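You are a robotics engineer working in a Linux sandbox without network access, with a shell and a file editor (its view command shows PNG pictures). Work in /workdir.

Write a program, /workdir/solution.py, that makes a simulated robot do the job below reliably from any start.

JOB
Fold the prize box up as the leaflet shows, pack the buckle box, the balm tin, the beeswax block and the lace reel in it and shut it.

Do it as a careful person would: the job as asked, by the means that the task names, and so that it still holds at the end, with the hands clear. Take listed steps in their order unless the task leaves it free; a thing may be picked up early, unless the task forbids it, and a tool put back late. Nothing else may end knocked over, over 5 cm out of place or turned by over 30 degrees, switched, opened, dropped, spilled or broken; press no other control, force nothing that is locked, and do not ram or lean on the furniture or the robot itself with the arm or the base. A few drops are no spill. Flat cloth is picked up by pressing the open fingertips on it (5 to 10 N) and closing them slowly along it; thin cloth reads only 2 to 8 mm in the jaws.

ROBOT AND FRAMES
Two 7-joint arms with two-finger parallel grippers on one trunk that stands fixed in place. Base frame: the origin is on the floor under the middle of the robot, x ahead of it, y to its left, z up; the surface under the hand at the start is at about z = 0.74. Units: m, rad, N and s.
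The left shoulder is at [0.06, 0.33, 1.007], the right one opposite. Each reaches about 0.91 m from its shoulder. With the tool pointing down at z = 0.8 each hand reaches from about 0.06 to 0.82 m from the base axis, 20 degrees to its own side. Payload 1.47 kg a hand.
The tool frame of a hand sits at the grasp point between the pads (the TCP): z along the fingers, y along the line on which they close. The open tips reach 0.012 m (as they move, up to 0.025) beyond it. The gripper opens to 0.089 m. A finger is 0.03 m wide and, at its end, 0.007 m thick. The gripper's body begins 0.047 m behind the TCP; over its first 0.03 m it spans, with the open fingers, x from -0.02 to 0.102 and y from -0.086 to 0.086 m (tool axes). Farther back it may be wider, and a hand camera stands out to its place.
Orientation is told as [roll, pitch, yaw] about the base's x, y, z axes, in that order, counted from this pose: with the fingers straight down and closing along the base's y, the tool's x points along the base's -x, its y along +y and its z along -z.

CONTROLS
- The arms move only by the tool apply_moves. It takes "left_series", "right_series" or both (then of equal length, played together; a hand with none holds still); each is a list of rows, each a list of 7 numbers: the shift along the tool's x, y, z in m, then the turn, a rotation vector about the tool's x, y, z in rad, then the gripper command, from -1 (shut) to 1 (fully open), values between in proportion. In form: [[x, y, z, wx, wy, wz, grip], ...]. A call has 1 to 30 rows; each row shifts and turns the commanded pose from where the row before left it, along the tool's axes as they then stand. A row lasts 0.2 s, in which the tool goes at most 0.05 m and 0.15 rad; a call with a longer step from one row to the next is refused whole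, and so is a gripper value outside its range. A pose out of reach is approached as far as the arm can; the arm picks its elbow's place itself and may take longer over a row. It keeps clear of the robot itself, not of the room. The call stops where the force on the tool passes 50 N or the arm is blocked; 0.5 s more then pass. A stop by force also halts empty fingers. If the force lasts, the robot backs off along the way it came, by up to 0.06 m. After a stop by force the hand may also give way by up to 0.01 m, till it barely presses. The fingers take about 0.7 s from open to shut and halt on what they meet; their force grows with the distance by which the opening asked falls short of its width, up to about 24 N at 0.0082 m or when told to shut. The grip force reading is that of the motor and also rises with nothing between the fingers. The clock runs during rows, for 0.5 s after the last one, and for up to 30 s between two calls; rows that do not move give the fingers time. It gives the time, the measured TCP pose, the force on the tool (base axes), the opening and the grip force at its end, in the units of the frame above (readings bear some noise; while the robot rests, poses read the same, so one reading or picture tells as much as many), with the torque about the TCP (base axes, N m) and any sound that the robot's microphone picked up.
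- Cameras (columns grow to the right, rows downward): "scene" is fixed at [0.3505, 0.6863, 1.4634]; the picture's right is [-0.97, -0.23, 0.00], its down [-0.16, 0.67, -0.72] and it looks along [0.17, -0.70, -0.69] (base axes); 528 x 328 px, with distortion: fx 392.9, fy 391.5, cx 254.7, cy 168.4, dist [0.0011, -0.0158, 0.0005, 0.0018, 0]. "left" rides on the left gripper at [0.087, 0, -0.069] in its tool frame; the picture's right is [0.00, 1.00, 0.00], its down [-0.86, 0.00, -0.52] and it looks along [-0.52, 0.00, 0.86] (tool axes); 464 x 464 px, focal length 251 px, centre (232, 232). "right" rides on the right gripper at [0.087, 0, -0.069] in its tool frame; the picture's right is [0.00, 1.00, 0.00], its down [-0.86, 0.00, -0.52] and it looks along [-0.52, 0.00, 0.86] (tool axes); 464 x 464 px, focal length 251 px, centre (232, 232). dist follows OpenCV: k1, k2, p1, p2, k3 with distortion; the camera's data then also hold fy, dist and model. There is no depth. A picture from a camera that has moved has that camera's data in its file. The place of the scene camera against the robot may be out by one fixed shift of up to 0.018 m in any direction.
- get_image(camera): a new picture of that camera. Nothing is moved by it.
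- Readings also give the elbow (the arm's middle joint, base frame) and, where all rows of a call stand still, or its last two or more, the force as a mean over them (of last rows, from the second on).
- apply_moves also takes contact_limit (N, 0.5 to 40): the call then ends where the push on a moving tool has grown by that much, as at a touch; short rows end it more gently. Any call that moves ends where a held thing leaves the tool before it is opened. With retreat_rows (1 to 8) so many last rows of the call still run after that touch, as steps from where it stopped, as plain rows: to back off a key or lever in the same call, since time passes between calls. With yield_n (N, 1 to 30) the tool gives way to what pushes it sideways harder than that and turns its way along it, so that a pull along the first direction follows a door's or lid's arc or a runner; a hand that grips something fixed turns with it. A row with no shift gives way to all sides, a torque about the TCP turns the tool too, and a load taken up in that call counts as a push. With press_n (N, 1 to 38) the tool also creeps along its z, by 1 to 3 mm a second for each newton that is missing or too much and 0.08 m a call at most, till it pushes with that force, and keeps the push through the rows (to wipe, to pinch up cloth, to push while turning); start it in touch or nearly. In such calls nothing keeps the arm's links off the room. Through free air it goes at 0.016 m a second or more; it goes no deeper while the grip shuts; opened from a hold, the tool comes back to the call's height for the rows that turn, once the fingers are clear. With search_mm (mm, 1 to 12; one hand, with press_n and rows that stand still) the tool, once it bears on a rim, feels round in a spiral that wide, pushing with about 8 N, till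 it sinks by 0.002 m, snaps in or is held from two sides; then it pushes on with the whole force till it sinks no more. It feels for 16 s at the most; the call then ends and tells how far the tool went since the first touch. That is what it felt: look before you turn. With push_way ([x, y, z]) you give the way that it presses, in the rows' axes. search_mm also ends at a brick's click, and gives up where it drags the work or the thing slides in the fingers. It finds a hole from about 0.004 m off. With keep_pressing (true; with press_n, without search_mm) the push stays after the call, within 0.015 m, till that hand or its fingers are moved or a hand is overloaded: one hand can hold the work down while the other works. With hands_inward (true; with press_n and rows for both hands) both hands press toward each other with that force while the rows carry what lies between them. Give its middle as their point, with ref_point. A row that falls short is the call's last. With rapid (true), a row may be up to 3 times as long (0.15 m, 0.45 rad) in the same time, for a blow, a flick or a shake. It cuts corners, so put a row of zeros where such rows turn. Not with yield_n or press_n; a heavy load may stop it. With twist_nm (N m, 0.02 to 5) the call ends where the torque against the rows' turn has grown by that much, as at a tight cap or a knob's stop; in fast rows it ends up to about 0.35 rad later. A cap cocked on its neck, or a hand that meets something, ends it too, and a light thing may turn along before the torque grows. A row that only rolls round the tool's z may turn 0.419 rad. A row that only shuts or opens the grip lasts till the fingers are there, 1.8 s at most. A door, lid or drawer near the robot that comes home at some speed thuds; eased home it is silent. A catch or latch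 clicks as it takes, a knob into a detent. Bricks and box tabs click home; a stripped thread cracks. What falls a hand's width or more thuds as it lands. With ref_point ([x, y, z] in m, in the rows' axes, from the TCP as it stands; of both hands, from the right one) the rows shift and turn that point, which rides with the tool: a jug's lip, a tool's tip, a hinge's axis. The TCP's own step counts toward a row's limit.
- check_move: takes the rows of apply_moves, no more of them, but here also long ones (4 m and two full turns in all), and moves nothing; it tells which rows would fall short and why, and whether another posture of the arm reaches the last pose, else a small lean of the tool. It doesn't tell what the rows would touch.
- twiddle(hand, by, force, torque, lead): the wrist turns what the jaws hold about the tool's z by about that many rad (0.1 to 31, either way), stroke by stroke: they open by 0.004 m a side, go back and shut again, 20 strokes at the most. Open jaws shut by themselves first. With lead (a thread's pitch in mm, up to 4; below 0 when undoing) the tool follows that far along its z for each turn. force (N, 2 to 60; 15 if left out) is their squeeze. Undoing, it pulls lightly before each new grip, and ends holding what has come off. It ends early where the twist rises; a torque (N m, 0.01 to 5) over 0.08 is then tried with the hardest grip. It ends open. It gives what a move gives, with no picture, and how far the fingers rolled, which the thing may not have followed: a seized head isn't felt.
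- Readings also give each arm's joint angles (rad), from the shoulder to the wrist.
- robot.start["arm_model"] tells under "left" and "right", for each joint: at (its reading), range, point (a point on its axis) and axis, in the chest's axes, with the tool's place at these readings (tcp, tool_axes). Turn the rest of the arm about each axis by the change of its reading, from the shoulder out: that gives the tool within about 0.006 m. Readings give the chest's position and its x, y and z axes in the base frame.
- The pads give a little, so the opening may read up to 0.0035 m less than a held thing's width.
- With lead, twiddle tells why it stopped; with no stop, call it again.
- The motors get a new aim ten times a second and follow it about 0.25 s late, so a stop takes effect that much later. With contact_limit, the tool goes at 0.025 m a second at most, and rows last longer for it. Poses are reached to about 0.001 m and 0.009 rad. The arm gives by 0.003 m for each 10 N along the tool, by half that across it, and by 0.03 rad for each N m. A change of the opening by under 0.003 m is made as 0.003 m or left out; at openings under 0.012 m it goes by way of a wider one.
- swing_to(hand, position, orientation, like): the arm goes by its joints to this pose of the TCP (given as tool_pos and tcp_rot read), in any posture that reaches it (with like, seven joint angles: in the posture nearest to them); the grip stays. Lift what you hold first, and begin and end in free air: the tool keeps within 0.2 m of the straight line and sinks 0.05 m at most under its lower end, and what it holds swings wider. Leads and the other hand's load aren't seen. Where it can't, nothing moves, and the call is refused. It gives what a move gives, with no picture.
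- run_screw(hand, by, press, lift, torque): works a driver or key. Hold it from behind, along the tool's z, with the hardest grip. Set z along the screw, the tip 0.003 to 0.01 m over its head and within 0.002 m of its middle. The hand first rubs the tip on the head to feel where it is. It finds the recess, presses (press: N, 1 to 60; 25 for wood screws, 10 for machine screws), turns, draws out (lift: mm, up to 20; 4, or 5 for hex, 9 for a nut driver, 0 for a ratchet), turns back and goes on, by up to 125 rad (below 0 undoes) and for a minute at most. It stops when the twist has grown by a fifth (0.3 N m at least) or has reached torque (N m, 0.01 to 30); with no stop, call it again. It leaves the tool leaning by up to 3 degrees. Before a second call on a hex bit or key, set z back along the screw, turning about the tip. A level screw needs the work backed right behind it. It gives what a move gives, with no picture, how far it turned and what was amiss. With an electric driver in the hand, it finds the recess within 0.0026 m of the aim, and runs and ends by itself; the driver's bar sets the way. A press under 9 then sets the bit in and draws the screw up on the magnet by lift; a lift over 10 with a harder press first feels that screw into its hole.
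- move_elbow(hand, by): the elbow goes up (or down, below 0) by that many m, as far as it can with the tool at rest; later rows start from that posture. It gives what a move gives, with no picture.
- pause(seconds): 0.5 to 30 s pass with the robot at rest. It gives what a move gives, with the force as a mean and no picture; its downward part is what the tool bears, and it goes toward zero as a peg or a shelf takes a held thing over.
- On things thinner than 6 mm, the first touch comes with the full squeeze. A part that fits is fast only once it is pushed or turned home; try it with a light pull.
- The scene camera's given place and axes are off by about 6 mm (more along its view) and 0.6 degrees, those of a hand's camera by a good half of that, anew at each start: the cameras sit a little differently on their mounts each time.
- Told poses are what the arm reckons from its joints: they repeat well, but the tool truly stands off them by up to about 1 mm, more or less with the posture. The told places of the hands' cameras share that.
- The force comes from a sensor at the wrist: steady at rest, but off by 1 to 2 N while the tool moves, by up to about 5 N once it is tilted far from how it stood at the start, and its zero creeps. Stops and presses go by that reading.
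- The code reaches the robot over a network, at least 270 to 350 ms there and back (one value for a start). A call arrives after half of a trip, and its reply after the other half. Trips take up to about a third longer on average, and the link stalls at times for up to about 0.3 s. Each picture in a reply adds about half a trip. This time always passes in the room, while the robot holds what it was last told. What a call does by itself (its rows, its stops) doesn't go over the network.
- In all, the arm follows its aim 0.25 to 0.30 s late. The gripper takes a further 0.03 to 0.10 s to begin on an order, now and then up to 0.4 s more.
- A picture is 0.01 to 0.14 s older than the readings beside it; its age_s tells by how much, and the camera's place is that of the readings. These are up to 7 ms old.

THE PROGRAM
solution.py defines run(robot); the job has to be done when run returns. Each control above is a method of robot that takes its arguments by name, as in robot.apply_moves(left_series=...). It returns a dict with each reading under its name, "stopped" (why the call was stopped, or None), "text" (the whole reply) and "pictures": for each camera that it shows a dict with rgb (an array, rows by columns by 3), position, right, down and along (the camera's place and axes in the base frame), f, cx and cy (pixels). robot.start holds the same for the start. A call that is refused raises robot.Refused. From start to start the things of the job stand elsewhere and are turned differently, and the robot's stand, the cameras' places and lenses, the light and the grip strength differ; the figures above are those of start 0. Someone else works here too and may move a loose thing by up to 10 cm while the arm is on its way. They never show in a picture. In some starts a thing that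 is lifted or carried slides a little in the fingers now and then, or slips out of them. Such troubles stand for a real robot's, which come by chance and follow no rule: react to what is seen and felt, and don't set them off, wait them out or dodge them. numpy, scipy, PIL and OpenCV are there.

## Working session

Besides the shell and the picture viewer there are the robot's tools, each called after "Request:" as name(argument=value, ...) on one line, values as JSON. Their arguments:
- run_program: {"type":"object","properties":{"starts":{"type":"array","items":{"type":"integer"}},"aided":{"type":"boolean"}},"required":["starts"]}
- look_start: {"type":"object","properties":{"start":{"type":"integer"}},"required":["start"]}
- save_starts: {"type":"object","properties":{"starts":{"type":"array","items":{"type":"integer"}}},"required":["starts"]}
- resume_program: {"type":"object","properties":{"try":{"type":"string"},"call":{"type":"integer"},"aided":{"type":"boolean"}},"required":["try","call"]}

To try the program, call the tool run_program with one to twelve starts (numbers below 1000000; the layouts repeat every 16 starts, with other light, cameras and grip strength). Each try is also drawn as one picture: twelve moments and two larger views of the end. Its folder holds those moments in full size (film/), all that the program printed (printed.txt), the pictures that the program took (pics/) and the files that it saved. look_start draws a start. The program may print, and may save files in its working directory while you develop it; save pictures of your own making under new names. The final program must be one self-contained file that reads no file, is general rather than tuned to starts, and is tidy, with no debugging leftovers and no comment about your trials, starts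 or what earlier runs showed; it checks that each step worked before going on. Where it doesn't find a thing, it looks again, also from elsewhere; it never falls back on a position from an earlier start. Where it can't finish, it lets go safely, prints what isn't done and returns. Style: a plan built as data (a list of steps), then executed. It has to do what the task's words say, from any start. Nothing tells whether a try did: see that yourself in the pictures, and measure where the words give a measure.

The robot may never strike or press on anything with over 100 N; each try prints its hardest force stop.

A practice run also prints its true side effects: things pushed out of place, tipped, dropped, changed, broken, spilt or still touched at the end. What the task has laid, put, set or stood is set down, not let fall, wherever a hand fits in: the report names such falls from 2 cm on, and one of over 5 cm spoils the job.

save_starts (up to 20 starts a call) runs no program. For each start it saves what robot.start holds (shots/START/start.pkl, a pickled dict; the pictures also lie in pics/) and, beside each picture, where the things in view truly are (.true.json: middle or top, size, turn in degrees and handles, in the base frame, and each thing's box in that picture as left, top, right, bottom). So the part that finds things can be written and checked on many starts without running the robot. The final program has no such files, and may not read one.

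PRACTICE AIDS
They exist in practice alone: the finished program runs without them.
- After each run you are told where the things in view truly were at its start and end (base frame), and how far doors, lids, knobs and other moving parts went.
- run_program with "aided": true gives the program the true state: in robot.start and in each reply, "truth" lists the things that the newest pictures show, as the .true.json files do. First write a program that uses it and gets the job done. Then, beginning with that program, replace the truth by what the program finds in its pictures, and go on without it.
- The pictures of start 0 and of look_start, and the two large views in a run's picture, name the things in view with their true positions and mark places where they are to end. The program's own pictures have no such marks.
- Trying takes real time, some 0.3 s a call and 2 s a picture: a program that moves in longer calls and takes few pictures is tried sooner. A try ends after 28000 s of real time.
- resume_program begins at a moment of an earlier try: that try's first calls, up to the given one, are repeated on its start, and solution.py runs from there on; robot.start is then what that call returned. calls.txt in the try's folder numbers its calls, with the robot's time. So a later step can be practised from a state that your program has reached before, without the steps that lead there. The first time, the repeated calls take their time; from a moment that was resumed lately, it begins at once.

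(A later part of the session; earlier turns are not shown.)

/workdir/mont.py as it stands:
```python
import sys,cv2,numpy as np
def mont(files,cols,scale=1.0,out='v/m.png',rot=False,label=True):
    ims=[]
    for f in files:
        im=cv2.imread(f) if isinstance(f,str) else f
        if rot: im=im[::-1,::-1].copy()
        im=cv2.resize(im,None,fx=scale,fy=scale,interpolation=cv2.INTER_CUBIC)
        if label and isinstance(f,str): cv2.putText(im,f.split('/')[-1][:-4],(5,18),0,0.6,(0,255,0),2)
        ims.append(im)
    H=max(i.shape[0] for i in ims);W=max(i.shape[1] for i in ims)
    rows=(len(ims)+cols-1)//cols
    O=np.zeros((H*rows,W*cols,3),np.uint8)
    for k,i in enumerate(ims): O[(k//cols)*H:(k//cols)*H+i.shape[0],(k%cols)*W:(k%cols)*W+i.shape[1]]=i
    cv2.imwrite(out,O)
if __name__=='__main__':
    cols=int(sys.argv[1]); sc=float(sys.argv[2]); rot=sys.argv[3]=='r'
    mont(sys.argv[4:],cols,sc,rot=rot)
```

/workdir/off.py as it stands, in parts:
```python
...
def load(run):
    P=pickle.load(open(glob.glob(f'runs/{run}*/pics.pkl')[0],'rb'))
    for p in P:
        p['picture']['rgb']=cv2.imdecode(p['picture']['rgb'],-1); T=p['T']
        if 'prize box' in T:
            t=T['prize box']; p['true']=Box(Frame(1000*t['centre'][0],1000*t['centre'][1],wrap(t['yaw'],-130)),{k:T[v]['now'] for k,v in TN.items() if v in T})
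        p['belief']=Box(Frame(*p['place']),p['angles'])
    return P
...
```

```bash
cd /workdir && for s in 19 22 25; do echo == $s; cat runs/052_start$s/printed.txt | cut -c1-200; done; cut -c1-200 runs/052_start25/moves.txt | grep -v " press \| drag " | head -120
```

```text
== 19
  look 19 t=44 [ 483. -201. -119.] s=0.94/844 err(6.3,-3.3,-0.7)
  look 28 t=66 [ 463. -166.  -98.] s=0.95/935 err(6.5,-5.4,-0.3)
  look 37 t=85 [ 463. -163.  -92.] s=0.95/1059 err(6.6,-5.9,0.4)
  look 250 t=657 [ 435. -168.  -87.] s=0.96/1450 err(0.8,-2.1,0.2) LW=105/92
  look 256 t=676 [ 449.  -97. -180.] s=0.97/1438 err(0.2,0.9,0.1) LW=106/92
  look 279 t=729 [ 449.  -95. -180.] s=0.99/1462 err(1.0,0.5,0.0) FL=72/72 LW=106/92
  look 288 t=754 [ 449.  -96. -180.] s=0.96/1360 err(0.5,0.2,-0.3) BW=35/36 LW=108/92
  look 300 t=779 [ 449.  -97. -180.] s=0.97/1303 err(0.3,0.9,-0.3) LW=109/92
  look 313 t=807 [ 448.  -97. -180.] s=0.97/1327 err(0.7,0.7,-0.2) LW=108/92
  look 325 t=834 [ 449.  -97. -180.] s=0.96/1317 err(0.3,0.8,-0.2) LW=108/92
  look 342 t=867 [ 448.  -97. -180.] s=0.96/1302 err(0.6,0.8,-0.2) LW=108/92
  look 356 t=908 [ 448.  -96. -180.] s=0.84/1740 err(0.7,-0.8,-0.1) BW=82/87 LID=90/89 FL=73/90 LW=109/92
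  look 359 t=916 [ 448.  -99. -180.] s=0.00/0 err(0.5,1.8,0.1) BW=88/87 FL=73/90 LW=109/92
== 22
  look 73 t=172 [ 365. -313.  -83.] s=0.94/1200 err(-1.2,-2.4,-0.2) RS=102/91 RFE=-32/-27 RBE=-30/-27
   ! press 363.7 right hand out of reach, approached as far as the arm can: row 5 (row 5: joint 4 at its end (1 is at the shoulder); short by 0.005 m and 0.0 rad)
roll the front over and lock its tabs: the right hand did not reach its place
   ! press 397.6 right hand out of reach, approached as far as the arm can: row 5 (row 5: joint 4 at its end (1 is at the shoulder); short by 0.005 m and 0.0 rad)
roll the front over and lock its tabs: the right hand did not reach its place
   ! press 431.3 right hand out of reach, approached as far as the arm can: row 5 (row 5: joint 2, 4 at its end (1 is at the shoulder); short by 0.006 m and 0.017 rad)
roll the front over and lock its tabs: the right hand did not reach its place
   ! press 464.6 right hand out of reach, approached as far as the arm can: row 5 (row 5: joint 2, 4 at its end (1 is at the shoulder); short by 0.006 m and 0.017 rad)
roll the front over and lock its tabs: the right hand did not reach its place
   ! press 497.2 right hand out of reach, approached as far as the arm can: row 5 (row 5: joint 2, 4 at its end (1 is at the shoulder); short by 0.007 m and 0.017 rad)
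roll the front over and lock its tabs: the right hand did not reach its place
Not done: roll the front over and lock its tabs; raise the back wall; lay the lid back; fold up the right wing; fold up the left wing; fold up the flap; raise the lid; pack the buckle box; pack the ba
== 25
fold up the right side: the box does not come to its place
  look 61 t=139 [ 489. -122.  -98.] s=0.88/1017 err(4.5,1.2,0.4) RS=55/0
   ! press 158.7 left hand out of reach, approached as far as the arm can: row 14 (row 14: the arm would meet the other arm; short by 0.011 m and 0.07 rad)
fold up the right side: the left hand did not reach its place
  look 74 t=173 [ 485. -121.  -98.] s=0.90/1005 err(4.5,-2.1,0.3) RS=55/0
fold up the right side: not done yet
fold up the left side: the left side slips off the finger
  look 133 t=350 [ 489. -122.  -98.] s=0.86/1110 err(1.3,-0.9,0.2) RS=93/92 LS=50/5 RFE=-35/-30
  look 143 t=386 [ 490. -122.  -98.] s=0.85/1159 err(2.3,-2.0,0.3) LS=51/4 RFE=-37/-30 LFE=-19/0 LBE=-4/0
fold up the left side: not done yet
fold up the left side: not done yet
  look 338 t=915 [472. -88. -90.] s=0.96/1414 err(2.3,0.2,-0.1) LBE=75/84 BW=6/7 LW=106/93
  look 345 t=936 [ 497.  -67. -180.] s=0.99/1405 err(0.4,2.5,0.0) LBE=75/84 LW=107/93
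  look 370 t=1002 [ 498.  -66. -180.] s=0.99/1352 err(1.0,1.9,-0.0) LBE=75/84 FL=75/72 LW=104/93
pack the balm tin: the balm tin is not to be seen
pack the balm tin: the balm tin is not to be seen
pack the balm tin: the balm tin is not to be seen
pack the balm tin: the balm tin is not to be seen
pack the balm tin: the balm tin is not to be seen
Not done: pack the balm tin; pack the beeswax block; pack the lace reel; shut the lid
[0] fold up the right side (call 0) q77,-26,-61,121,-24,74,-154 q83,-24,-49,119,-18,78,-140
1 go t=2.0 L(330,211,320) e1 R(330,-260,320) e0 box(541,-157) 159/0 
4 go t=5.6 L(580,209,320) e1 R(580,-260,320) e1 q129,-25,-105,85,-24,89,-156 box(541,-157) 159/0 
5 unwind t=7.9 L(579,210,320) e0 box(541,-157) 159/0 
6 unwind t=12.0 R(580,-260,320) e0 box(541,-157) 159/0 
17 go t=38.8 L(-212,-228,200) e0 R(64,60,220) e1 box(-2,-8) -50/0 
18 unwind t=42.1 R(64,60,219) e0 box(-2,-8) -50/0 
  look 19 t=42 [ 507. -133. -182.] s=0.77/628 err(-1.7,1.4,0.5)
26 go t=63.2 L(-279,-133,200) e1 R(64,60,219) e1 box(-8,1) -35/0 
27 unwind t=65.8 L(-280,-134,200) e0 box(-8,1) -35/0 
  look 28 t=66 [ 498. -123. -148.] s=0.87/674 err(0.6,1.2,0.3)
36 go t=86.8 L(-311,-10,200) e1 R(63,59,219) e1 box(-5,-1) -30/0 
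37 unwind t=89.2 R(64,60,219) e0 box(-5,-1) -30/0 
  look 38 t=89 [ 490. -116. -119.] s=0.94/677 err(0.3,1.8,0.8)
45 go t=108.4 L(-311,-10,200) e1 R(64,59,220) e1 box(-4,-2) -16/0 
  look 46 t=108 [ 490. -117. -106.] s=0.90/800 err(0.1,1.9,0.2)
54 go t=128.2 L(-310,-10,200) e0 R(64,60,220) e1 box(-3,-2) -8/0 
  look 55 t=128 [ 489. -120.  -98.] s=0.90/853 err(3.2,1.2,0.4)
56 let_go t=130.5 L(-306,-50,200) e0 R(55,69,220) e0 box(-3,-1) -0/0 
57 withdraw t=131.8 L(-306,-50,200) e0 box(-3,-1) -0/0 
58 withdraw t=134.9 R(307,33,201) e2 box(-3,-1) -0/0 
59 withdraw t=136.1 L(-306,-50,200) e0 box(-3,-1) -0/0 
60 go t=139.4 L(-306,-50,201) e1 R(64,60,220) e1 box(-3,-1) -0/0 
  look 61 t=139 [ 489. -122.  -98.] s=0.88/1017 err(4.5,1.2,0.4) RS=55/0
62 go t=143.7 L(-64,61,219) e1 R(308,32,200) e1 box(-4,-1) -0/0 
64 go t=147.5 L(-306,-50,200) e1 R(64,59,219) e1 box(-4,-1) -0/0 
66 go t=154.2 L(-306,-50,200) e0 R(-64,60,219) e0 box(-4,-1) -0/0 
69 let_go t=160.4 L(-73,-10,105) e0 lF(-2,-0,0) R(-64,63,219) e0 rF(2,1,-0) box(-4,2) -0/0 
70 withdraw t=163.0 L(-305,-47,202) e2 box(-4,2) -0/0 
71 withdraw t=165.7 R(308,36,201) e1 box(-4,2) -0/0 
72 withdraw t=167.0 L(-306,-47,200) e0 box(-4,2) -0/0 
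73 go t=173.0 L(-306,-47,200) e0 R(63,60,220) e1 box(-4,2) -0/0 
  look 74 t=173 [ 485. -121.  -98.] s=0.90/1005 err(4.5,-2.1,0.3) RS=55/0
79 crease t=185.6 lF(-4,-7,22) R(137,-0,8) e0 box(-3,3) -0/0 
80 crease t=189.6 lF(-4,-7,22) R(62,-0,18) e1 box(-3,3) -0/0 
81 crease t=192.4 lF(-4,-6,22) box(-3,4) -0/0 
    felt 156.0 152.5
82 crease t=199.2 lF(-3,-6,21) box(-3,4) -0/0 
83 crease t=202.3 lF(-3,-6,21) R(130,-0,75) e0 box(-3,4) -0/0 
84 go t=206.0 L(-306,-47,200) e0 R(64,60,219) e0 box(-4,3) -0/0 
85 unwind t=208.1 L(-306,-46,200) e0 box(-4,3) -0/0 
  look 86 t=208 [ 487. -122.  -98.] s=0.88/1017 err(4.6,-1.2,0.2) RS=-9/0 RFE=-20/0
91 catch t=219.0 L(-5,1,8) e16 lF(-1,-2,20) R(124,0,1) e2 w50 rF(0,-1,4) box(-3,2) -0/0 
92 catch t=220.9 lF(-1,-2,20) R(115,0,0) e2 w51 rF(3,-0,4) box(-3,2) -0/0 
93 catch t=222.2 lF(-1,-2,20) R(112,1,0) e3 w51 rF(3,1,4) box(-3,2) -0/0 
94 catch t=223.6 lF(-1,-2,20) R(111,1,0) e5 w52 rF(8,1,3) box(-3,2) -0/0 
    felt -3.6 6.2
95 fold t=229.1 lF(-1,-2,20) R(110,1,0) e5 w52 rF(9,-0,5) box(-3,2) -0/0 
96 fold t=233.3 lF(-2,-2,20) R(79,0,50) e0 w50 box(-4,2) -0/0 RS=2 
97 fold t=240.2 lF(-1,-2,20) R(113,0,1) e2 w51 rF(2,-1,4) box(-4,2) -0/0 
98 fold t=241.7 lF(-2,-2,20) R(110,1,0) e6 w52 rF(9,-0,5) box(-4,2) -0/0 
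99 fold t=246.0 lF(-2,-3,20) R(82,1,50) e3 w51 rF(5,-2,3) box(-4,2) -1/0 RS=68 
100 fold t=247.3 lF(-2,-3,21) R(76,-0,43) e3 w51 rF(5,-0,0) box(-4,2) -1/0 RS=72 
101 fold t=250.2 lF(-2,-3,20) R(89,0,69) e1 w26 box(-4,2) -1/0 RS=52 
102 fold t=251.5 lF(-2,-3,20) R(89,-0,69) e1 box(-4,2) -1/0 
103 crease t=253.3 lF(-2,-3,21) R(133,0,8) e0 box(-4,2) -1/0 
104 crease t=257.2 lF(-2,-2,20) R(63,0,23) e6 rF(9,-5,11) box(-4,3) -1/0 RS=143 RFE=-18 RBE=-18 
105 crease t=260.0 lF(-2,-2,20) rF(7,-3,8) box(-4,3) -0/0 RS=146 RFE=-27 RBE=-27 
    felt 156.0 145.7
106 crease t=261.3 lF(-2,-2,20) R(61,1,20) e6 rF(9,-4,11) box(-4,3) -0/0 RS=148 RFE=-30 RBE=-30 
107 crease t=264.2 lF(-2,-2,20) rF(7,-2,9) box(-4,3) -0/0 RS=150 RFE=-41 RBE=-41 
    felt 160.0 149.2
108 crease t=265.3 lF(-2,-2,20) R(60,1,19) e5 rF(8,-2,8) box(-4,3) -0/0 RFE=-45 RBE=-45 
109 crease t=268.2 lF(-2,-2,20) rF(6,-1,7) box(-4,3) -0/0 RS=153 RFE=-52 RBE=-52 
    felt 161.9 152.0
110 crease t=275.1 lF(-2,-2,20) rF(6,-1,6) box(-4,3) -0/0 RFE=-55 RBE=-55 
111 crease t=278.4 lF(-2,-2,19) R(126,-0,75) e1 box(-4,3) -0/0 RS=92 RFE=-30 RBE=-30 
112 go t=282.1 L(-306,-49,199) e1 R(64,60,219) e0 box(-5,1) -0/0 
  look 113 t=282 [ 487. -121.  -98.] s=0.89/1120 err(3.7,-1.2,0.2) RS=97/92 RFE=-26/-30 RBE=-29/-30
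[1] fold up the left side (call 113) q19,-5,-1,123,-0,62,101 q9,1,1,115,14,61,-78
117 catch t=294.5 L(-123,-0,1) e3 w51 lF(-0,-1,3) R(6,1,8) e11 rF(1,-3,18) box(-5,2) -0/0 
118 catch t=296.5 L(-119,1,0) e6 w52 lF(-7,-1,5) rF(1,-3,18) box(-5,2) -0/0 
119 catch t=297.6 L(-119,1,0) e7 w52 lF(-9,-2,6) rF(1,-3,18) box(-5,2) -0/0 
    felt 4.4 8.2
120 fold t=303.1 L(-117,1,1) e6 w52 lF(-7,-1,5) rF(2,-2,20) box(-3,2) -0/0 
121 fold t=307.4 L(-87,-1,50) e1 w50 rF(2,-2,20) box(-3,2) -0/0 
122 fold t=314.3 L(-123,0,1) e3 w51 lF(-3,-2,6) rF(2,-2,20) box(-3,2) -0/0 
123 fold t=316.0 L(-117,2,0) e7 w52 lF(-9,-2,7) rF(2,-2,19) box(-3,2) -0/0 
124 fold t=320.2 L(-88,-0,49) e1 w50 rF(2,-3,20) box(-3,2) -0/0 
125 fold t=327.2 L(-122,0,1) e3 w51 lF(-2,-1,5) rF(2,-2,19) box(-3,2) -0/0 
126 fold t=328.9 L(-117,1,0) e8 w53 lF(-10,-1,6) rF(2,-2,19) box(-3,3) -0/0 
127 fold t=333.1 L(-87,-0,49) e1 w50 rF(3,-2,20) box(-1,3) -0/0 LS=5 
128 let_go t=337.0 L(-101,-0,87) e1 w50 R(39,0,84) e1 box(-1,3) -0/0 
129 withdraw t=339.1 L(-307,-50,200) e1 w50 box(-1,3) -0/0 
130 withdraw t=342.4 R(307,35,199) e1 box(-1,3) -0/0 
131 withdraw t=343.6 L(-307,-50,200) e1 w50 box(-1,3) -0/0 
132 go t=350.3 L(-306,-50,200) e1 R(64,60,219) e1 box(-1,3) -0/0 
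  look 133 t=350 [ 489. -122.  -98.] s=0.86/1110 err(1.3,-0.9,0.2) RS=93/92 LS=50/5 RFE=-35/-30
137 crease t=363.4 L(-136,0,9) e1 rF(5,-7,22) box(-2,3) -0/0 
138 crease t=367.5 L(-63,-0,17) e1 rF(4,-6,21) box(-2,3) -0/0 
139 crease t=370.3 rF(4,-6,21) box(-3,3) -0/0 
    felt 156.0 152.8
140 crease t=377.1 rF(3,-6,20) box(-3,3) -0/0 
141 crease t=380.3 L(-130,-0,74) e1 rF(3,-5,20) box(-3,3) -0/0 
142 go t=386.4 L(-306,-51,200) e0 R(64,60,219) e1 box(-3,3) -0/0 
  look 143 t=386 [ 490. -122.  -98.] s=0.85/1159 err(2.3,-2.0,0.3) LS=51/4 RFE=-37/-30 LFE=-19/0 LBE=-4/0
147 crease t=399.3 L(-136,0,8) e0 rF(4,-7,20) box(-2,3) -0/0 
148 crease t=403.2 L(-63,0,17) e1 rF(4,-7,21) box(-2,3) -0/0 
149 crease t=406.0 rF(4,-6,21) box(-2,3) -0/0 
    felt 156.0 153.0
150 crease t=412.8 rF(3,-6,20) box(-3,4) -0/0 
151 crease t=416.1 L(-130,0,75) e1 rF(2,-5,20) box(-3,4) -0/0 
152 go t=422.3 L(-306,-51,199) e1 R(64,60,219) e0 box(-2,3) -0/0 
  look 153 t=422 [ 491. -122.  -97.] s=0.85/1112 err(2.4,-1.3,0.5) LS=0/4 LFE=-3/0 LBE=-6/0
157 catch t=434.7 L(-124,-0,1) e2 w51 lF(-1,-2,5) R(5,1,8) e11 rF(0,-1,18) box(-2,2) -1/0 
158 catch t=436.6 L(-117,1,1) e4 w52 lF(-5,-2,5) rF(0,-1,18) box(-2,2) -1/0 
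159 catch t=437.7 L(-117,1,1) e7 w52 lF(-8,-3,6) rF(0,-1,18) box(-2,2) -1/0 
160 catch t=438.9 L(-117,1,0) e8 w52 lF(-9,-3,5) rF(0,-1,18) box(-2,2) -1/0 
    felt 2.6 9.1
161 fold t=444.6 L(-113,1,1) e5 w52 lF(-6,-1,6) rF(2,-1,18) box(-1,3) -1/0 LS=15 
162 fold t=448.9 L(-86,-0,49) e1 w51 lF(-3,0,-2) rF(2,-1,19) box(-1,3) -1/0 LS=69 
163 fold t=450.2 L(-80,1,45) e3 w51 lF(-4,-0,1) rF(2,-1,19) box(-1,3) -1/0 LS=73 
164 fold t=453.2 L(-95,-0,69) e0 w26 rF(2,-1,18) box(-1,3) -1/0 LS=52 
165 fold t=454.5 L(-95,-0,69) e1 rF(2,-1,18) box(-1,3) -1/0 
166 crease t=456.4 L(-139,-1,8) e1 rF(1,-2,18) box(-1,3) -1/0 
167 crease t=460.4 L(-69,1,22) e6 lF(-9,-5,10) rF(1,-1,18) box(-1,3) -1/0 LS=143 LFE=-15 LBE=-15 
168 crease t=463.2 lF(-7,-4,8) rF(1,-1,18) box(-1,3) -1/0 LS=145 LFE=-24 LBE=-24 
    felt 156.0 144.8
169 crease t=464.5 L(-68,2,21) e7 lF(-8,-4,10) rF(2,-1,18) box(-1,3) -1/0 LS=147 LFE=-28 LBE=-28 
170 crease t=467.3 lF(-8,-4,10) rF(2,-1,18) box(-1,3) -1/0 LFE=-30 LBE=-30 
```

```bash
cd /workdir && cut -c1-200 runs/052_start18/moves.txt | sed -n '150,420p' | grep -v " press \| crease "
```

```text
144 lock_front t=394.2 L(-54,-70,59) e11 lF(-5,-6,22) rF(1,4,10) box(2,2) -1/0 WT=82 IW=98 
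145 lock_front t=395.3 L(-54,-70,59) e14 lF(-7,-7,25) rF(1,4,10) box(2,2) -1/0 WT=84 IW=97 
146 lock_front t=396.5 L(-54,-69,59) e17 lF(-9,-8,31) rF(1,5,9) box(2,2) -1/0 WT=87 IW=93 
147 lock_front t=398.7 L(-55,-71,85) e1 R(34,-43,5) e1 box(3,3) -1/0 IW=92 
148 go t=402.8 L(-309,-22,200) e0 R(64,61,220) e1 box(3,3) -1/0 
149 unwind t=405.2 R(63,60,219) e0 box(3,3) -1/0 
  look 150 t=405 [ 423. -194.  -94.] s=0.99/1288 err(0.9,-2.1,0.7)
[5] raise the back wall (call 150) q31,-9,-1,127,-0,62,116 q15,-11,-12,127,12,62,-88
151 pinch t=409.7 L(1,-74,18) e1 w36 R(293,-71,201) e1 box(-1,2) -1/0 
152 pinch t=411.8 L(0,-73,18) e1 w10 box(-2,0) -1/0 
153 swing t=417.4 L(-137,-27,18) e1 w10 box(-63,-20) -86/0 
154 unpinch t=419.9 L(-0,-73,75) e0 w36 box(-2,0) 0/0 
155 go t=422.6 L(-0,-310,200) e0 R(64,60,220) e0 box(-2,0) 0/0 
  look 156 t=423 [ 406. -129. -180.] s=1.00/1308 err(1.7,0.6,0.4)
157 pinch t=426.9 L(-2,-310,200) e1 R(-1,-72,19) e2 w36 box(-2,-1) -0/0 
158 pinch t=429.6 R(-1,-73,18) e1 w10 box(-1,0) -0/0 
159 raise_back t=434.1 R(-0,94,152) e3 w10 rF(-0,1,5) box(-0,78) 1/89 RBE=90 LBE=90 BW=89 
160 raise_back t=436.9 rF(0,1,5) box(-0,78) 1/89 
161 raise_back t=441.0 R(-0,-73,19) e1 w10 box(-1,0) 1/0 RBE=86 LBE=85 BW=36 
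162 unpinch t=443.5 R(0,-73,75) e0 w36 box(-1,0) 1/0 
163 go t=445.8 L(-2,-310,200) e0 R(64,60,219) e0 box(-1,0) 1/0 
  look 164 t=446 [ 404. -129. -179.] s=0.93/960 err(2.5,0.1,-0.1) BW=36/36
[6] lay the lid back (call 164) q6,-18,16,135,5,62,19 q-4,-49,29,153,20,61,10
165 pinch t=450.7 L(0,-73,18) e0 w36 R(0,142,235) e1 box(-3,-0) 0/0 
166 pinch t=453.0 L(0,-74,18) e1 w10 box(-3,-0) 0/0 
167 lay_back t=458.3 R(1,242,4) e1 rF(0,-0,2) box(-3,-0) 0/0 LID=-3 
168 lay_back t=467.1 rF(0,0,2) box(-3,-0) 0/0 
169 lay_back t=469.6 R(1,242,144) e1 box(-3,-0) 0/0 
170 unpinch t=472.1 L(0,-73,75) e0 w36 box(-3,-0) 0/0 
171 go t=474.6 L(-5,-310,201) e1 R(64,60,220) e1 box(-3,-0) 0/0 BW=5 
  look 172 t=475 [ 405. -129. -179.] s=0.89/1341 err(2.0,-0.5,0.2) BW=3/5
[7] fold up the right wing (call 172) q5,-19,17,135,6,63,19 q-5,-50,30,153,21,62,8
173 pinch t=478.6 L(-0,-73,19) e1 w36 R(82,350,200) e1 box(-2,0) -0/0 
174 pinch t=480.7 L(-0,-73,18) e0 w10 box(-2,0) -0/0 
175 swing t=486.3 L(85,54,18) e1 w10 box(11,53) 89/0 BW=6 
176 unpinch t=488.6 L(-0,-73,75) e0 w36 box(-2,0) 0/0 
177 go t=491.5 L(-310,0,200) e0 R(64,60,219) e0 box(-2,0) 0/0 
  look 178 t=492 [ 393. -183.  -90.] s=0.82/1314 err(0.9,-1.5,0.4)
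184 catch t=503.5 L(-5,207,8) e18 lF(-0,-1,18) R(109,212,1) e2 w50 rF(-0,-0,3) box(-1,2) -0/6 
185 catch t=505.4 lF(-0,-1,18) R(102,212,0) e4 w50 rF(4,0,3) box(-1,2) -0/6 
186 catch t=506.7 lF(-0,-1,18) R(102,212,0) e7 w51 rF(8,-1,3) box(-1,2) -0/6 
187 catch t=507.8 lF(-1,-2,18) R(102,212,0) e10 w52 rF(10,-1,2) box(-1,2) -0/6 
    felt 1.4 10.4
188 fold t=513.2 lF(-1,-2,18) R(100,213,0) e9 w52 rF(10,0,2) box(-2,2) -0/6 RW=10 
189 fold t=516.9 lF(-2,-2,18) R(78,211,39) e3 w50 rF(3,1,-2) box(-2,2) -0/6 RW=66 
190 fold t=518.2 lF(-1,-2,18) R(74,211,34) e3 w50 rF(4,0,1) box(-2,2) -0/6 RW=69 
191 fold t=520.9 lF(-1,-2,18) R(87,212,59) e1 w26 box(-2,2) -0/6 RW=49 
192 fold t=522.2 lF(-1,-2,18) R(87,211,59) e1 box(-2,2) -0/6 
    felt 159.0 148.0
    felt 163.0 153.1
    felt 164.4 155.1
202 go t=552.4 L(-310,3,199) e1 R(64,61,220) e1 box(-2,1) -0/0 
  look 203 t=552 [ 392. -182.  -90.] s=0.89/1281 err(1.3,-1.7,0.4) BW=7/7 RW=94/94
[8] fold up the left wing (call 203) q32,-15,-1,133,-0,62,122 q-0,-15,4,130,16,64,-93
207 catch t=565.0 L(-108,212,1) e2 w50 lF(-0,-1,3) R(6,205,8) e13 rF(0,-4,19) box(-1,3) -0/7 
208 catch t=566.9 L(-102,212,0) e4 w51 lF(-5,-1,4) rF(0,-4,19) box(-1,3) -0/7 
209 catch t=568.2 L(-101,213,-0) e7 w52 lF(-9,-5,6) rF(0,-3,18) box(-1,3) -0/7 
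210 catch t=569.2 L(-101,213,-0) e9 w52 lF(-12,-5,6) rF(0,-3,18) box(-1,3) -0/7 
    felt 1.4 9.7
211 fold t=574.7 L(-98,213,0) e6 w52 lF(-9,-4,6) rF(2,-1,17) box(-0,4) -0/7 LW=8 
212 fold t=578.4 L(-79,212,37) e4 w51 lF(-3,1,-1) rF(2,-2,18) box(-0,4) -0/7 LW=60 
213 fold t=579.7 L(-74,213,32) e4 w51 lF(-4,0,1) rF(2,-1,18) box(-0,4) -0/7 LW=64 
214 fold t=582.4 L(-87,211,59) e1 w26 rF(2,-1,18) box(-0,4) -0/7 LW=47 
215 fold t=583.6 L(-87,211,59) e1 rF(2,-1,17) box(-0,4) -0/7 
    felt 159.0 147.7
    felt 163.0 151.2
    felt 165.7 156.1
225 go t=616.1 L(-310,2,200) e1 R(64,60,220) e0 box(-0,3) -0/0 BW=8 
  look 226 t=616 [ 393. -183.  -90.] s=0.98/1236 err(1.3,-1.6,-0.1) LW=93/93
[9] fold up the flap (call 226) q14,-16,16,133,5,62,28 q1,-15,3,131,15,64,-93
227 pinch t=621.4 L(-1,-73,17) e1 w36 R(296,-63,200) e0 box(-1,2) 0/0 
228 pinch t=623.3 L(0,-73,18) e0 w10 box(-0,1) 0/0 LBE=84 
229 swing t=629.0 L(-128,12,19) e1 w10 box(-54,12) -90/0 
230 unpinch t=631.5 L(-1,-74,75) e1 w36 box(0,0) 0/0 
231 go t=634.1 L(-1,-310,200) e1 R(63,60,220) e1 box(0,0) 0/0 
232 unwind t=636.1 R(64,60,219) e0 box(0,0) 0/0 
233 unwind t=638.0 L(-0,-310,200) e0 box(0,0) 0/0 
  look 234 t=638 [ 404. -128. -180.] s=0.99/1268 err(1.6,-0.2,0.2)
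240 catch t=650.6 L(-1,199,4) e18 lF(2,-1,18) R(0,293,0) e2 w50 rF(2,0,5) box(-3,2) -0/8 
241 catch t=652.5 lF(2,-2,18) R(-1,285,1) e4 w50 rF(0,6,1) box(-3,2) -0/8 
242 catch t=653.8 lF(2,-2,18) R(-1,285,1) e7 w51 rF(0,12,3) box(-3,2) -0/8 
    felt 1.4 7.3
243 fold t=659.0 lF(2,-4,19) R(-1,284,0) e6 w50 rF(1,11,4) box(-3,1) -0/8 FL=15 
244 fold t=662.7 lF(2,-2,18) R(0,259,41) e1 w50 rF(-0,2,-3) box(-3,1) -0/8 FL=70 
245 fold t=664.1 lF(2,-3,19) R(-1,255,35) e2 w51 rF(-0,4,0) box(-3,1) -0/8 FL=72 
246 fold t=666.9 lF(2,-2,18) R(0,270,60) e1 w26 box(-3,1) -0/8 FL=52 
247 fold t=668.2 lF(2,-2,18) R(0,270,61) e1 box(-3,1) -0/8 
    felt 129.0 122.2
    felt 131.0 124.1
255 go t=690.5 L(-1,-310,200) e0 R(64,60,220) e1 box(-3,0) -0/0 
  look 256 t=690 [ 405. -128. -180.] s=1.00/1256 err(2.2,-0.2,0.3) FL=74/73
[10] raise the lid (call 256) q20,-18,3,136,1,62,23 q26,-43,5,153,-3,58,31
257 pinch t=694.5 L(-1,-310,200) e0 R(-0,-73,18) e0 w36 box(-2,0) -0/0 
258 pinch t=696.5 R(0,-73,18) e0 w10 box(-2,0) -0/0 
259 raise_back t=701.0 R(-0,95,152) e3 w10 rF(1,1,4) box(-3,79) -0/89 RBE=90 LBE=90 BW=89 
260 raise_back t=703.8 rF(1,1,3) box(-3,79) -0/89 
261 raise_back t=708.7 R(1,-73,19) e2 w10 rF(-0,0,2) box(-1,1) -0/0 RBE=85 LBE=85 BW=36 
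262 unpinch t=711.7 R(-0,-72,75) e1 w36 box(-0,1) -0/0 
263 go t=714.4 L(-1,-310,200) e1 R(64,61,219) e1 box(-0,1) -0/0 
  look 264 t=714 [ 404. -128. -180.] s=0.98/1083 err(1.3,-0.6,0.4) BW=35/36
[11] pack the buckle box (call 264) q20,-18,3,136,1,62,23 q24,-43,6,154,-2,58,30
265 go t=718.0 L(14,-272,149) e1 R(2,311,200) e1 box(-1,1) -0/0 
267 pack t=720.6 L(-36,-240,72) e1 w89 box(-1,1) -0/0 
    felt 0.6 -0.3 0.9
269 pack t=722.6 L(-35,-241,37) e1 w89 box(-1,1) -0/0 
270 pack t=724.7 L(-35,-240,11) e0 w89 box(-1,1) -0/0 
271 pack t=726.8 L(-35,-240,11) e0 w65 box(-1,1) -0/0 
272 set_down t=731.4 L(-35,-26,26) e0 w65 box(-1,1) -0/0 
273 set_down t=733.9 L(-36,-26,2) e3 w65 box(-2,1) -0/0 stopped in row 7 (left hand): touch
274 set_down t=736.6 L(-35,-26,90) e1 w73 box(-2,1) -0/0 
275 go t=739.4 L(-0,-310,200) e2 R(64,60,220) e1 box(-2,1) -0/0 
  look 276 t=739 [ 404. -129. -180.] s=0.98/1079 err(2.2,-0.1,0.4)
[12] pack the balm tin (call 276) q38,-19,-13,136,-5,62,118 q22,-44,8,154,-1,58,28
277 go t=744.9 L(-89,-239,149) e1 R(2,310,200) e0 box(-2,0) -0/0 
279 pack t=747.2 L(-140,-209,73) e1 w76 box(-2,0) -0/0 
    felt -1.4 0.1 2.0
281 pack t=749.2 L(-140,-209,40) e0 w76 box(-2,0) -0/0 
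282 pack t=751.3 L(-140,-209,13) e1 w76 box(-2,0) -0/0 
283 pack t=753.4 L(-140,-209,14) e1 w52 box(-2,0) -0/0 
284 set_down t=758.2 L(-41,32,29) e1 w52 box(-2,0) -0/0 
285 set_down t=760.7 L(-42,32,5) e4 w52 box(-2,0) -0/0 stopped in row 7 (left hand): touch
286 set_down t=763.4 L(-42,32,90) e1 w60 box(-2,0) -0/0 
287 go t=766.5 L(-2,-309,200) e1 R(64,60,219) e0 box(-2,0) -0/0 
288 unwind t=768.7 L(-2,-310,200) e0 box(-2,0) -0/0 
  look 289 t=769 [ 404. -129. -180.] s=0.98/1076 err(2.2,-0.5,0.4)
[13] pack the beeswax block (call 289) q22,-18,1,136,0,62,113 q22,-43,8,154,-0,58,28
290 go t=774.0 L(-112,-322,150) e1 R(2,310,200) e0 box(-2,1) -0/0 
292 pack t=777.0 L(-170,-304,72) e1 w84 box(-2,1) -0/0 
    felt 1.6 -1.0 2.4
294 pack t=779.1 L(-170,-304,38) e1 w84 box(-2,1) -0/0 
295 pack t=781.2 L(-171,-304,13) e1 w84 box(-2,1) -0/0 
296 pack t=783.9 L(-170,-304,13) e1 w60 lF(0,0,2) box(-2,1) -0/0 
297 set_down t=788.5 L(38,30,27) e1 w60 box(-2,1) -0/0 
298 set_down t=791.0 L(38,30,4) e4 w60 box(-2,1) -0/0 stopped in row 7 (left hand): touch
299 set_down t=793.7 L(38,30,91) e1 w67 box(-2,1) -0/0 
300 go t=796.9 L(-1,-311,200) e2 R(64,60,219) e0 box(-2,1) -0/0 
  look 301 t=797 [ 404. -129. -180.] s=0.98/1070 err(2.3,-0.3,0.4)
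[14] pack the lace reel (call 301) q60,-22,-33,136,-13,64,125 q21,-44,9,154,0,58,28
302 go t=802.2 L(-8,-354,149) e1 R(2,310,200) e0 box(-2,0) -0/0 
303 unwind t=805.0 L(-9,-354,149) e0 box(-2,0) -0/0 
305 pack t=807.2 L(-66,-337,73) e2 w72 box(-2,0) -0/0 
    felt 0.2 -0.9 0.3
307 pack t=809.2 L(-65,-337,40) e1 w72 box(-2,0) -0/0 
308 pack t=811.3 L(-65,-337,14) e1 w72 box(-2,0) -0/0 
309 pack t=813.2 L(-65,-337,14) e0 w48 box(-2,0) -0/0 
310 set_down t=817.6 L(44,-25,28) e1 w48 box(-2,0) -0/0 
311 set_down t=820.1 L(44,-25,5) e3 w48 box(-2,0) -0/0 stopped in row 7 (left hand): touch
312 set_down t=822.8 L(44,-25,90) e1 w55 box(-1,0) -0/0 
313 go t=825.7 L(-3,-311,199) e1 R(64,60,219) e0 box(-1,0) -0/0 
  look 314 t=826 [ 403. -129. -180.] s=0.98/1058 err(2.0,-0.2,0.5)
[15] shut the lid (call 314) q-2,-20,23,136,8,63,106 q21,-44,9,153,0,58,28
315 shut t=830.0 L(0,-92,34) e1 R(0,259,75) e0 box(-2,0) -0/0 
316 shut t=836.9 R(0,26,119) e1 rF(-0,1,1) box(-2,0) -0/0 BW=90 LID=39 
317 shut t=838.6 R(0,17,86) e0 rF(1,0,2) box(-2,0) -0/0 LID=60 
318 shut t=842.1 L(-0,-89,107) e0 rF(0,1,1) box(-2,0) -0/0 RBE=90 LBE=90 
319 shut t=844.2 L(0,-85,90) e1 R(-0,17,86) e1 box(-2,0) -0/0 FL=79 
320 shut t=845.9 L(-0,-75,80) e0 lF(-0,-1,1) R(0,16,85) e1 box(-2,0) -0/0 BW=89 LID=64 FL=97 
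321 shut t=847.5 L(-0,-76,69) e1 lF(-0,-2,0) R(-0,12,78) e1 rF(-0,2,3) box(-2,0) -0/0 LID=68 FL=102 
322 shut t=849.8 L(-0,-78,60) e1 lF(0,-2,1) R(-0,4,70) e2 rF(-0,4,4) box(-2,0) -0/0 BW=90 LID=76 
323 shut t=853.1 L(-0,-92,40) e0 box(-2,0) -0/0 FL=97 
324 shut t=856.2 R(0,-5,52) e1 rF(0,0,2) box(-2,0) -0/0 LID=90 FL=90 
325 shut t=863.0 box(-2,0) -0/0 
326 shut t=865.0 L(0,-106,40) e0 R(1,-5,72) e1 box(-2,0) -0/0 BW=87 FL=89 
327 go t=867.3 L(-3,-310,201) e1 R(63,60,219) e1 box(-2,0) -0/0 
  look 328 t=867 [ 403. -128. -180.] s=0.87/1780 err(2.0,-1.3,0.4) BW=83/87 LID=90/90 FL=71/89
329 go t=874.9 R(-70,166,147) e1 box(-2,1) -0/0 
330 unwind t=876.0 R(-70,167,147) e0 box(-2,1) -0/0 
  look 331 t=876 [ 404. -130. -180.] s=0.00/0 err(1.2,1.5,0.2) BW=88/87 FL=71/89
```

```bash
cd /workdir && python - <<'E'
import pickle,numpy as np
np.set_printoptions(precision=3,suppress=True)
import glob
s=pickle.load(open(glob.glob('shots/0/start.pkl')[0],'rb'))
m=s['arm_model']['right']
for k,v in m.items():
    print(k, v if not isinstance(v,list) else '')
    if isinstance(v,list):
        for j in v: print('  ',j)
E
grep -n "square\|press t=3[56]" runs/052_start22/moves.txt | cut -c1-250 | head; ls shots
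```

```text
at 
   0.83933
   -0.3173
   -0.19042
   2.07781
   -0.06021
   1.37549
   -2.47208
range 
   [-3.05433, 3.05433]
   [-2.02458, 2.05949]
   [-3.05433, 3.05433]
   [-0.05236, 3.15905]
   [-3.05433, 3.05433]
   [-1.65806, 3.10669]
   [-3.05433, 3.05433]
point 
   [0.06, -0.33, 0.0]
   [0.06, -0.33, 0.0]
   [-0.0011, -0.398, 0.2784]
   [0.0391, -0.3682, 0.2945]
   [0.3171, -0.154, 0.304]
   [0.3171, -0.154, 0.304]
   [0.3767, -0.1068, 0.2071]
axis 
   [0.0, 0.0, 1.0]
   [-0.7442, 0.668, 0.0]
   [-0.2084, -0.2321, 0.9501]
   [-0.6106, 0.7898, 0.0591]
   [0.7691, 0.6091, -0.1936]
   [-0.6208, 0.784, 0.0]
   [0.0003, 0.0002, -1.0]
slides 
   False
   False
   False
   False
   False
   False
   False
tcp 
   0.3768
   -0.1067
   0.0573
tool_axes 
   [-1.0, -0.0002, -0.0003]
   [-0.0002, 1.0, 0.0002]
   [0.0003, 0.0002, -1.0]
140:135 square t=355.9 L(-133,0,21) e1 R(133,-0,22) e1 box(2,2) 1/0 
141:136 square t=358.4 L(-108,0,37) e1 R(108,0,38) e1 box(0,2) 1/0 RS=89 LS=90 
142:137 square t=360.3 L(-124,-0,79) e1 R(124,0,80) e1 box(0,2) 1/0 
143:138 press t=363.7 L(-46,20,78) e102 R(28,-122,78) e70 w56 box(0,2) 1/0 right hand out of reach, approached as far as the arm can: row 5 (row 5: joint 4 at its end (1 is at the shoulder); short by 0.005 m and 0.0 rad)
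151:146 square t=389.1 L(-133,0,21) e0 R(133,-0,22) e1 box(3,1) 1/0 
152:147 square t=391.6 L(-108,1,37) e1 R(107,0,37) e1 box(-0,2) -0/0 
153:148 square t=393.6 L(-124,-0,80) e0 R(124,-1,80) e1 box(-0,2) -0/0 
162:157 square t=422.9 L(-133,0,21) e0 R(132,0,21) e1 box(2,2) 0/0 
163:158 square t=425.4 L(-108,0,37) e1 R(108,-0,37) e1 box(-0,2) 0/0 
164:159 square t=427.4 L(-125,1,79) e1 R(124,-0,81) e1 box(-0,2) 0/0 
0
1
10
11
12
13
14
15
2
3
4
5
6
7
8
9
```

View /workdir/runs/052_start22/film.png

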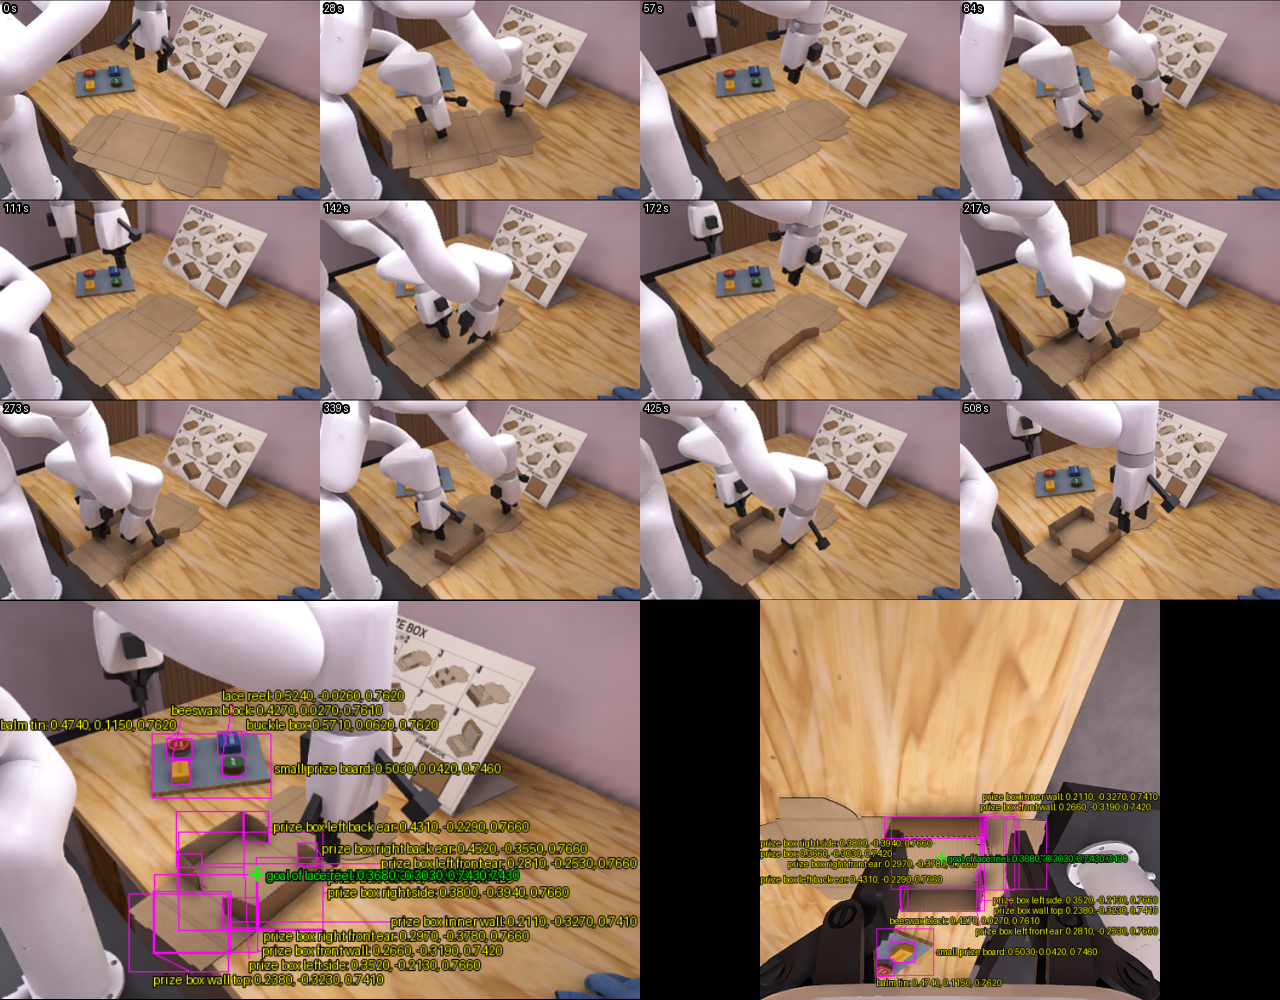

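```bash
cd /workdir && grep -H "click" runs/04[4-9]*/moves.txt runs/05*/moves.txt | cut -c1-220; grep -H "click" runs/052*/calls.txt | head -5 | cut -c1-200; python - <<'E'
exec(open('off.py').read())
P=load('052_start18')
print(P[-1]['T'].keys()); 
for k,v in P[-1]['T'].items(): print(k,{a:b for a,b in v.items() if a not in('name','box')})
E
```

```text
runs/049_start16/moves.txt:128 lock_front t=353.5 L(34,39,9) e20 lF(-4,-12,29) R(31,-56,3) e13 rF(2,16,12) box(2,-2) -1/0 WT=81 IW=99 heard: click, click
runs/049_start17/moves.txt:138 lock_front t=371.7 L(35,42,10) e22 lF(-4,-11,31) R(34,-53,5) e16 rF(1,20,10) box(3,0) -0/0 heard: click, click
runs/052_start18/moves.txt:139 lock_front t=383.9 L(35,41,9) e23 lF(-3,-8,31) R(33,-52,3) e14 rF(2,17,8) box(3,3) -1/0 WT=80 IW=100 heard: click, click
runs/052_start19/moves.txt:160 lock_front t=424.7 L(35,42,8) e24 lF(-5,-11,31) R(33,-51,4) e15 q133,-20,-116,145,-34,31,-132 rF(-0,18,10) box(4,3) 0/0 WT=80 IW=100 heard: click, click
runs/052_start25/moves.txt:247 lock_front t=674.4 L(34,42,10) e21 lF(-4,-12,29) R(32,-52,5) e17 rF(1,20,8) box(2,2) -1/0 WT=80 IW=100 heard: click, click
dict_keys(['prize box', 'buckle box', 'prize box inside', 'balm tin', 'beeswax block', 'lace reel', 'small prize board', 'prize box front wall', 'prize box wall top', 'prize box right front ear', 'prize box inner wall', 'prize box right side', 'prize box left front ear', 'prize box left side', 'prize box back wall', 'prize box right back ear', 'prize box lid', 'prize box right lid wing', 'prize box left back ear', 'prize box left lid wing', 'prize box lid flap'])
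prize box {'centre': [0.405, -0.129, 0.741], 'size': [0.183, 0.153, 0.003], 'yaw': -180.0, 'tilt': 0, 'foot_top_z': [0.74, 0.743]}
buckle box {'centre': [0.439, -0.103, 0.753], 'size': [0.066, 0.046, 0.02], 'yaw': -180.0, 'tilt': 0, 'foot_top_z': [0.743, 0.763]}
prize box inside {'top': [0.405, -0.131, 0.743], 'size': [0.156, 0.116], 'yaw': -180.0}
balm tin {'centre': [0.446, -0.161, 0.753], 'size': [0.052, 0.052, 0.02], 'yaw': -169.0, 'tilt': 0, 'foot_top_z': [0.743, 0.763]}
beeswax block {'centre': [0.366, -0.159, 0.752], 'size': [0.06, 0.036, 0.019], 'yaw': 180.0, 'tilt': 0, 'foot_top_z': [0.743, 0.762]}
lace reel {'centre': [0.359, -0.104, 0.753], 'size': [0.048, 0.048, 0.02], 'yaw': -180.0, 'tilt': 0, 'foot_top_z': [0.743, 0.763]}
small prize board {'centre': [0.5, 0.147, 0.746], 'size': [0.2, 0.24, 0.012], 'yaw': 73.0, 'tilt': 0, 'foot_top_z': [0.74, 0.752]}
prize box front wall {'centre': [0.405, -0.052, 0.766], 'moves': 'turns', 'axis': [1.0, 0.0, 0.0], 'pivot': [0.405, -0.052, 0.741], 'now': 89.4, 'shut_open': [90.0, 0.0]}
prize box wall top {'centre': [0.405, -0.056, 0.791], 'moves': 'turns', 'axis': [1.0, 0.0, 0.0], 'pivot': [0.405, -0.052, 0.79], 'now': 87.2, 'shut_open': [90.0, 0.0]}
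prize box right front ear {'centre': [0.342, -0.056, 0.766], 'handles': [[0.365, -0.056, 0.762]], 'moves': 'turns', 'axis': [0.01, 0.0, -1.0], 'pivot': [0.313, -0.056, 0.767], 'now': 89.6, 'shut_open': [90.0, 0.0]}
prize box inner wall {'centre': [0.405, -0.059, 0.767], 'handles': [[0.405, -0.06, 0.751]], 'moves': 'turns', 'axis': [1.0, 0.0, 0.0], 'pivot': [0.405, -0.059, 0.791], 'now': 91.9, 'shut_open': [90.0, 0.0]}
prize box right side {'centre': [0.313, -0.129, 0.766], 'moves': 'turns', 'axis': [0.0, 1.0, 0.0], 'pivot': [0.313, -0.129, 0.741], 'now': 89.4, 'shut_open': [90.0, 0.0]}
prize box left front ear {'centre': [0.467, -0.055, 0.766], 'handles': [[0.444, -0.055, 0.757]], 'moves': 'turns', 'axis': [0.01, 0.0, 1.0], 'pivot': [0.496, -0.055, 0.767], 'now': 89.6, 'shut_open': [90.0, 0.0]}
prize box left side {'centre': [0.497, -0.129, 0.766], 'moves': 'turns', 'axis': [0.0, -1.0, 0.0], 'pivot': [0.496, -0.129, 0.741], 'now': 89.5, 'shut_open': [90.0, 0.0]}
prize box back wall {'centre': [0.405, -0.207, 0.766], 'moves': 'turns', 'axis': [-1.0, 0.0, 0.0], 'pivot': [0.405, -0.206, 0.741], 'now': 87.2, 'shut_open': [90.0, 0.0]}
prize box right back ear {'centre': [0.341, -0.203, 0.766], 'handles': [[0.362, -0.203, 0.762]], 'moves': 'turns', 'axis': [-0.01, 0.0, 1.0], 'pivot': [0.313, -0.203, 0.767], 'now': 89.4, 'shut_open': [90.0, 0.0]}
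prize box lid {'centre': [0.405, -0.136, 0.794], 'moves': 'turns', 'axis': [-1.0, 0.0, 0.0], 'pivot': [0.405, -0.208, 0.79], 'now': 90.1, 'shut_open': [90.0, 0.0]}
prize box right lid wing {'centre': [0.319, -0.133, 0.775], 'handles': [[0.32, -0.121, 0.762]], 'moves': 'turns', 'axis': [0.0, -1.0, -0.05], 'pivot': [0.318, -0.137, 0.794], 'now': 93.6, 'shut_open': [90.0, 0.0]}
prize box left back ear {'centre': [0.469, -0.202, 0.766], 'handles': [[0.448, -0.203, 0.757]], 'moves': 'turns', 'axis': [-0.01, 0.0, -1.0], 'pivot': [0.497, -0.202, 0.767], 'now': 89.4, 'shut_open': [90.0, 0.0]}
prize box left lid wing {'centre': [0.491, -0.132, 0.775], 'handles': [[0.49, -0.12, 0.762]], 'moves': 'turns', 'axis': [0.0, 1.0, 0.05], 'pivot': [0.492, -0.136, 0.794], 'now': 93.1, 'shut_open': [90.0, 0.0]}
prize box lid flap {'centre': [0.405, -0.064, 0.777], 'handles': [[0.405, -0.063, 0.764]], 'moves': 'turns', 'axis': [-1.0, 0.0, 0.0], 'pivot': [0.405, -0.065, 0.797], 'now': 89.0, 'shut_open': [90.0, 0.0]}
```

```bash
cd /workdir && python - <<'E'
import pickle,glob
for f in sorted(glob.glob('runs/*/pics.pkl')):
    try:
        P=pickle.load(open(f,'rb')); print(f.split('/')[1], len(P), sum('survey' in p.get('by',[]) for p in P if isinstance(p,dict)))
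    except Exception as e: print(f,e)
E
ls runs | head -80 | tr '\n' ' '; cat t5.py | head -40
```

```text
048_start16 20 4
049_start16 30 4
049_start17 28 4
049_start22 4 4
050_start17 6 0
051_start17 15 0
052_start18 36 4
052_start19 40 4
052_start22 20 4
052_start25 120 84
002_start0 003_start11 004_start11 005_start11 006_start11 007_start11 008_start11 009_start11 010_start11 011_start8 012_start11 013_start11 014_start11 015_start11 016_start11 017_start11 018_start11 019_start11 020_start11 021_start11 022_start11 023_start11 024_start11 025_start11 026_start11 027_start11 028_start11 029_start11 030_start11 031_start11 032_start11 033_start11 034_start11 035_start11 036_start11 037_start11 038_start11 039_start11 040_start11 041_start11 042_start11 043_start11 044_start11 045_start11 046_start11 047_start16 047_start17 047_start18 047_start19 047_start20 047_start21 047_start22 047_start23 048_start16 049_start16 049_start17 049_start22 050_start17 051_start17 052_start18 052_start19 052_start22 052_start25 053_start25 exec(open('off.py').read())
P=load('052_start25'); ims=[]
for p in P:
    if p['n'] in (61,133): ims.append(draw(view(p),p['true'],'rgb',1))
Q=[p for p in P if p['step']=='pack the balm tin']
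print([(p['n'],p['hand'],p['by'][1]) for p in Q[:14]])
for p in Q[:6]: ims.append(draw(view(p),None,'rgb',1))
mont(ims,4,1)
```

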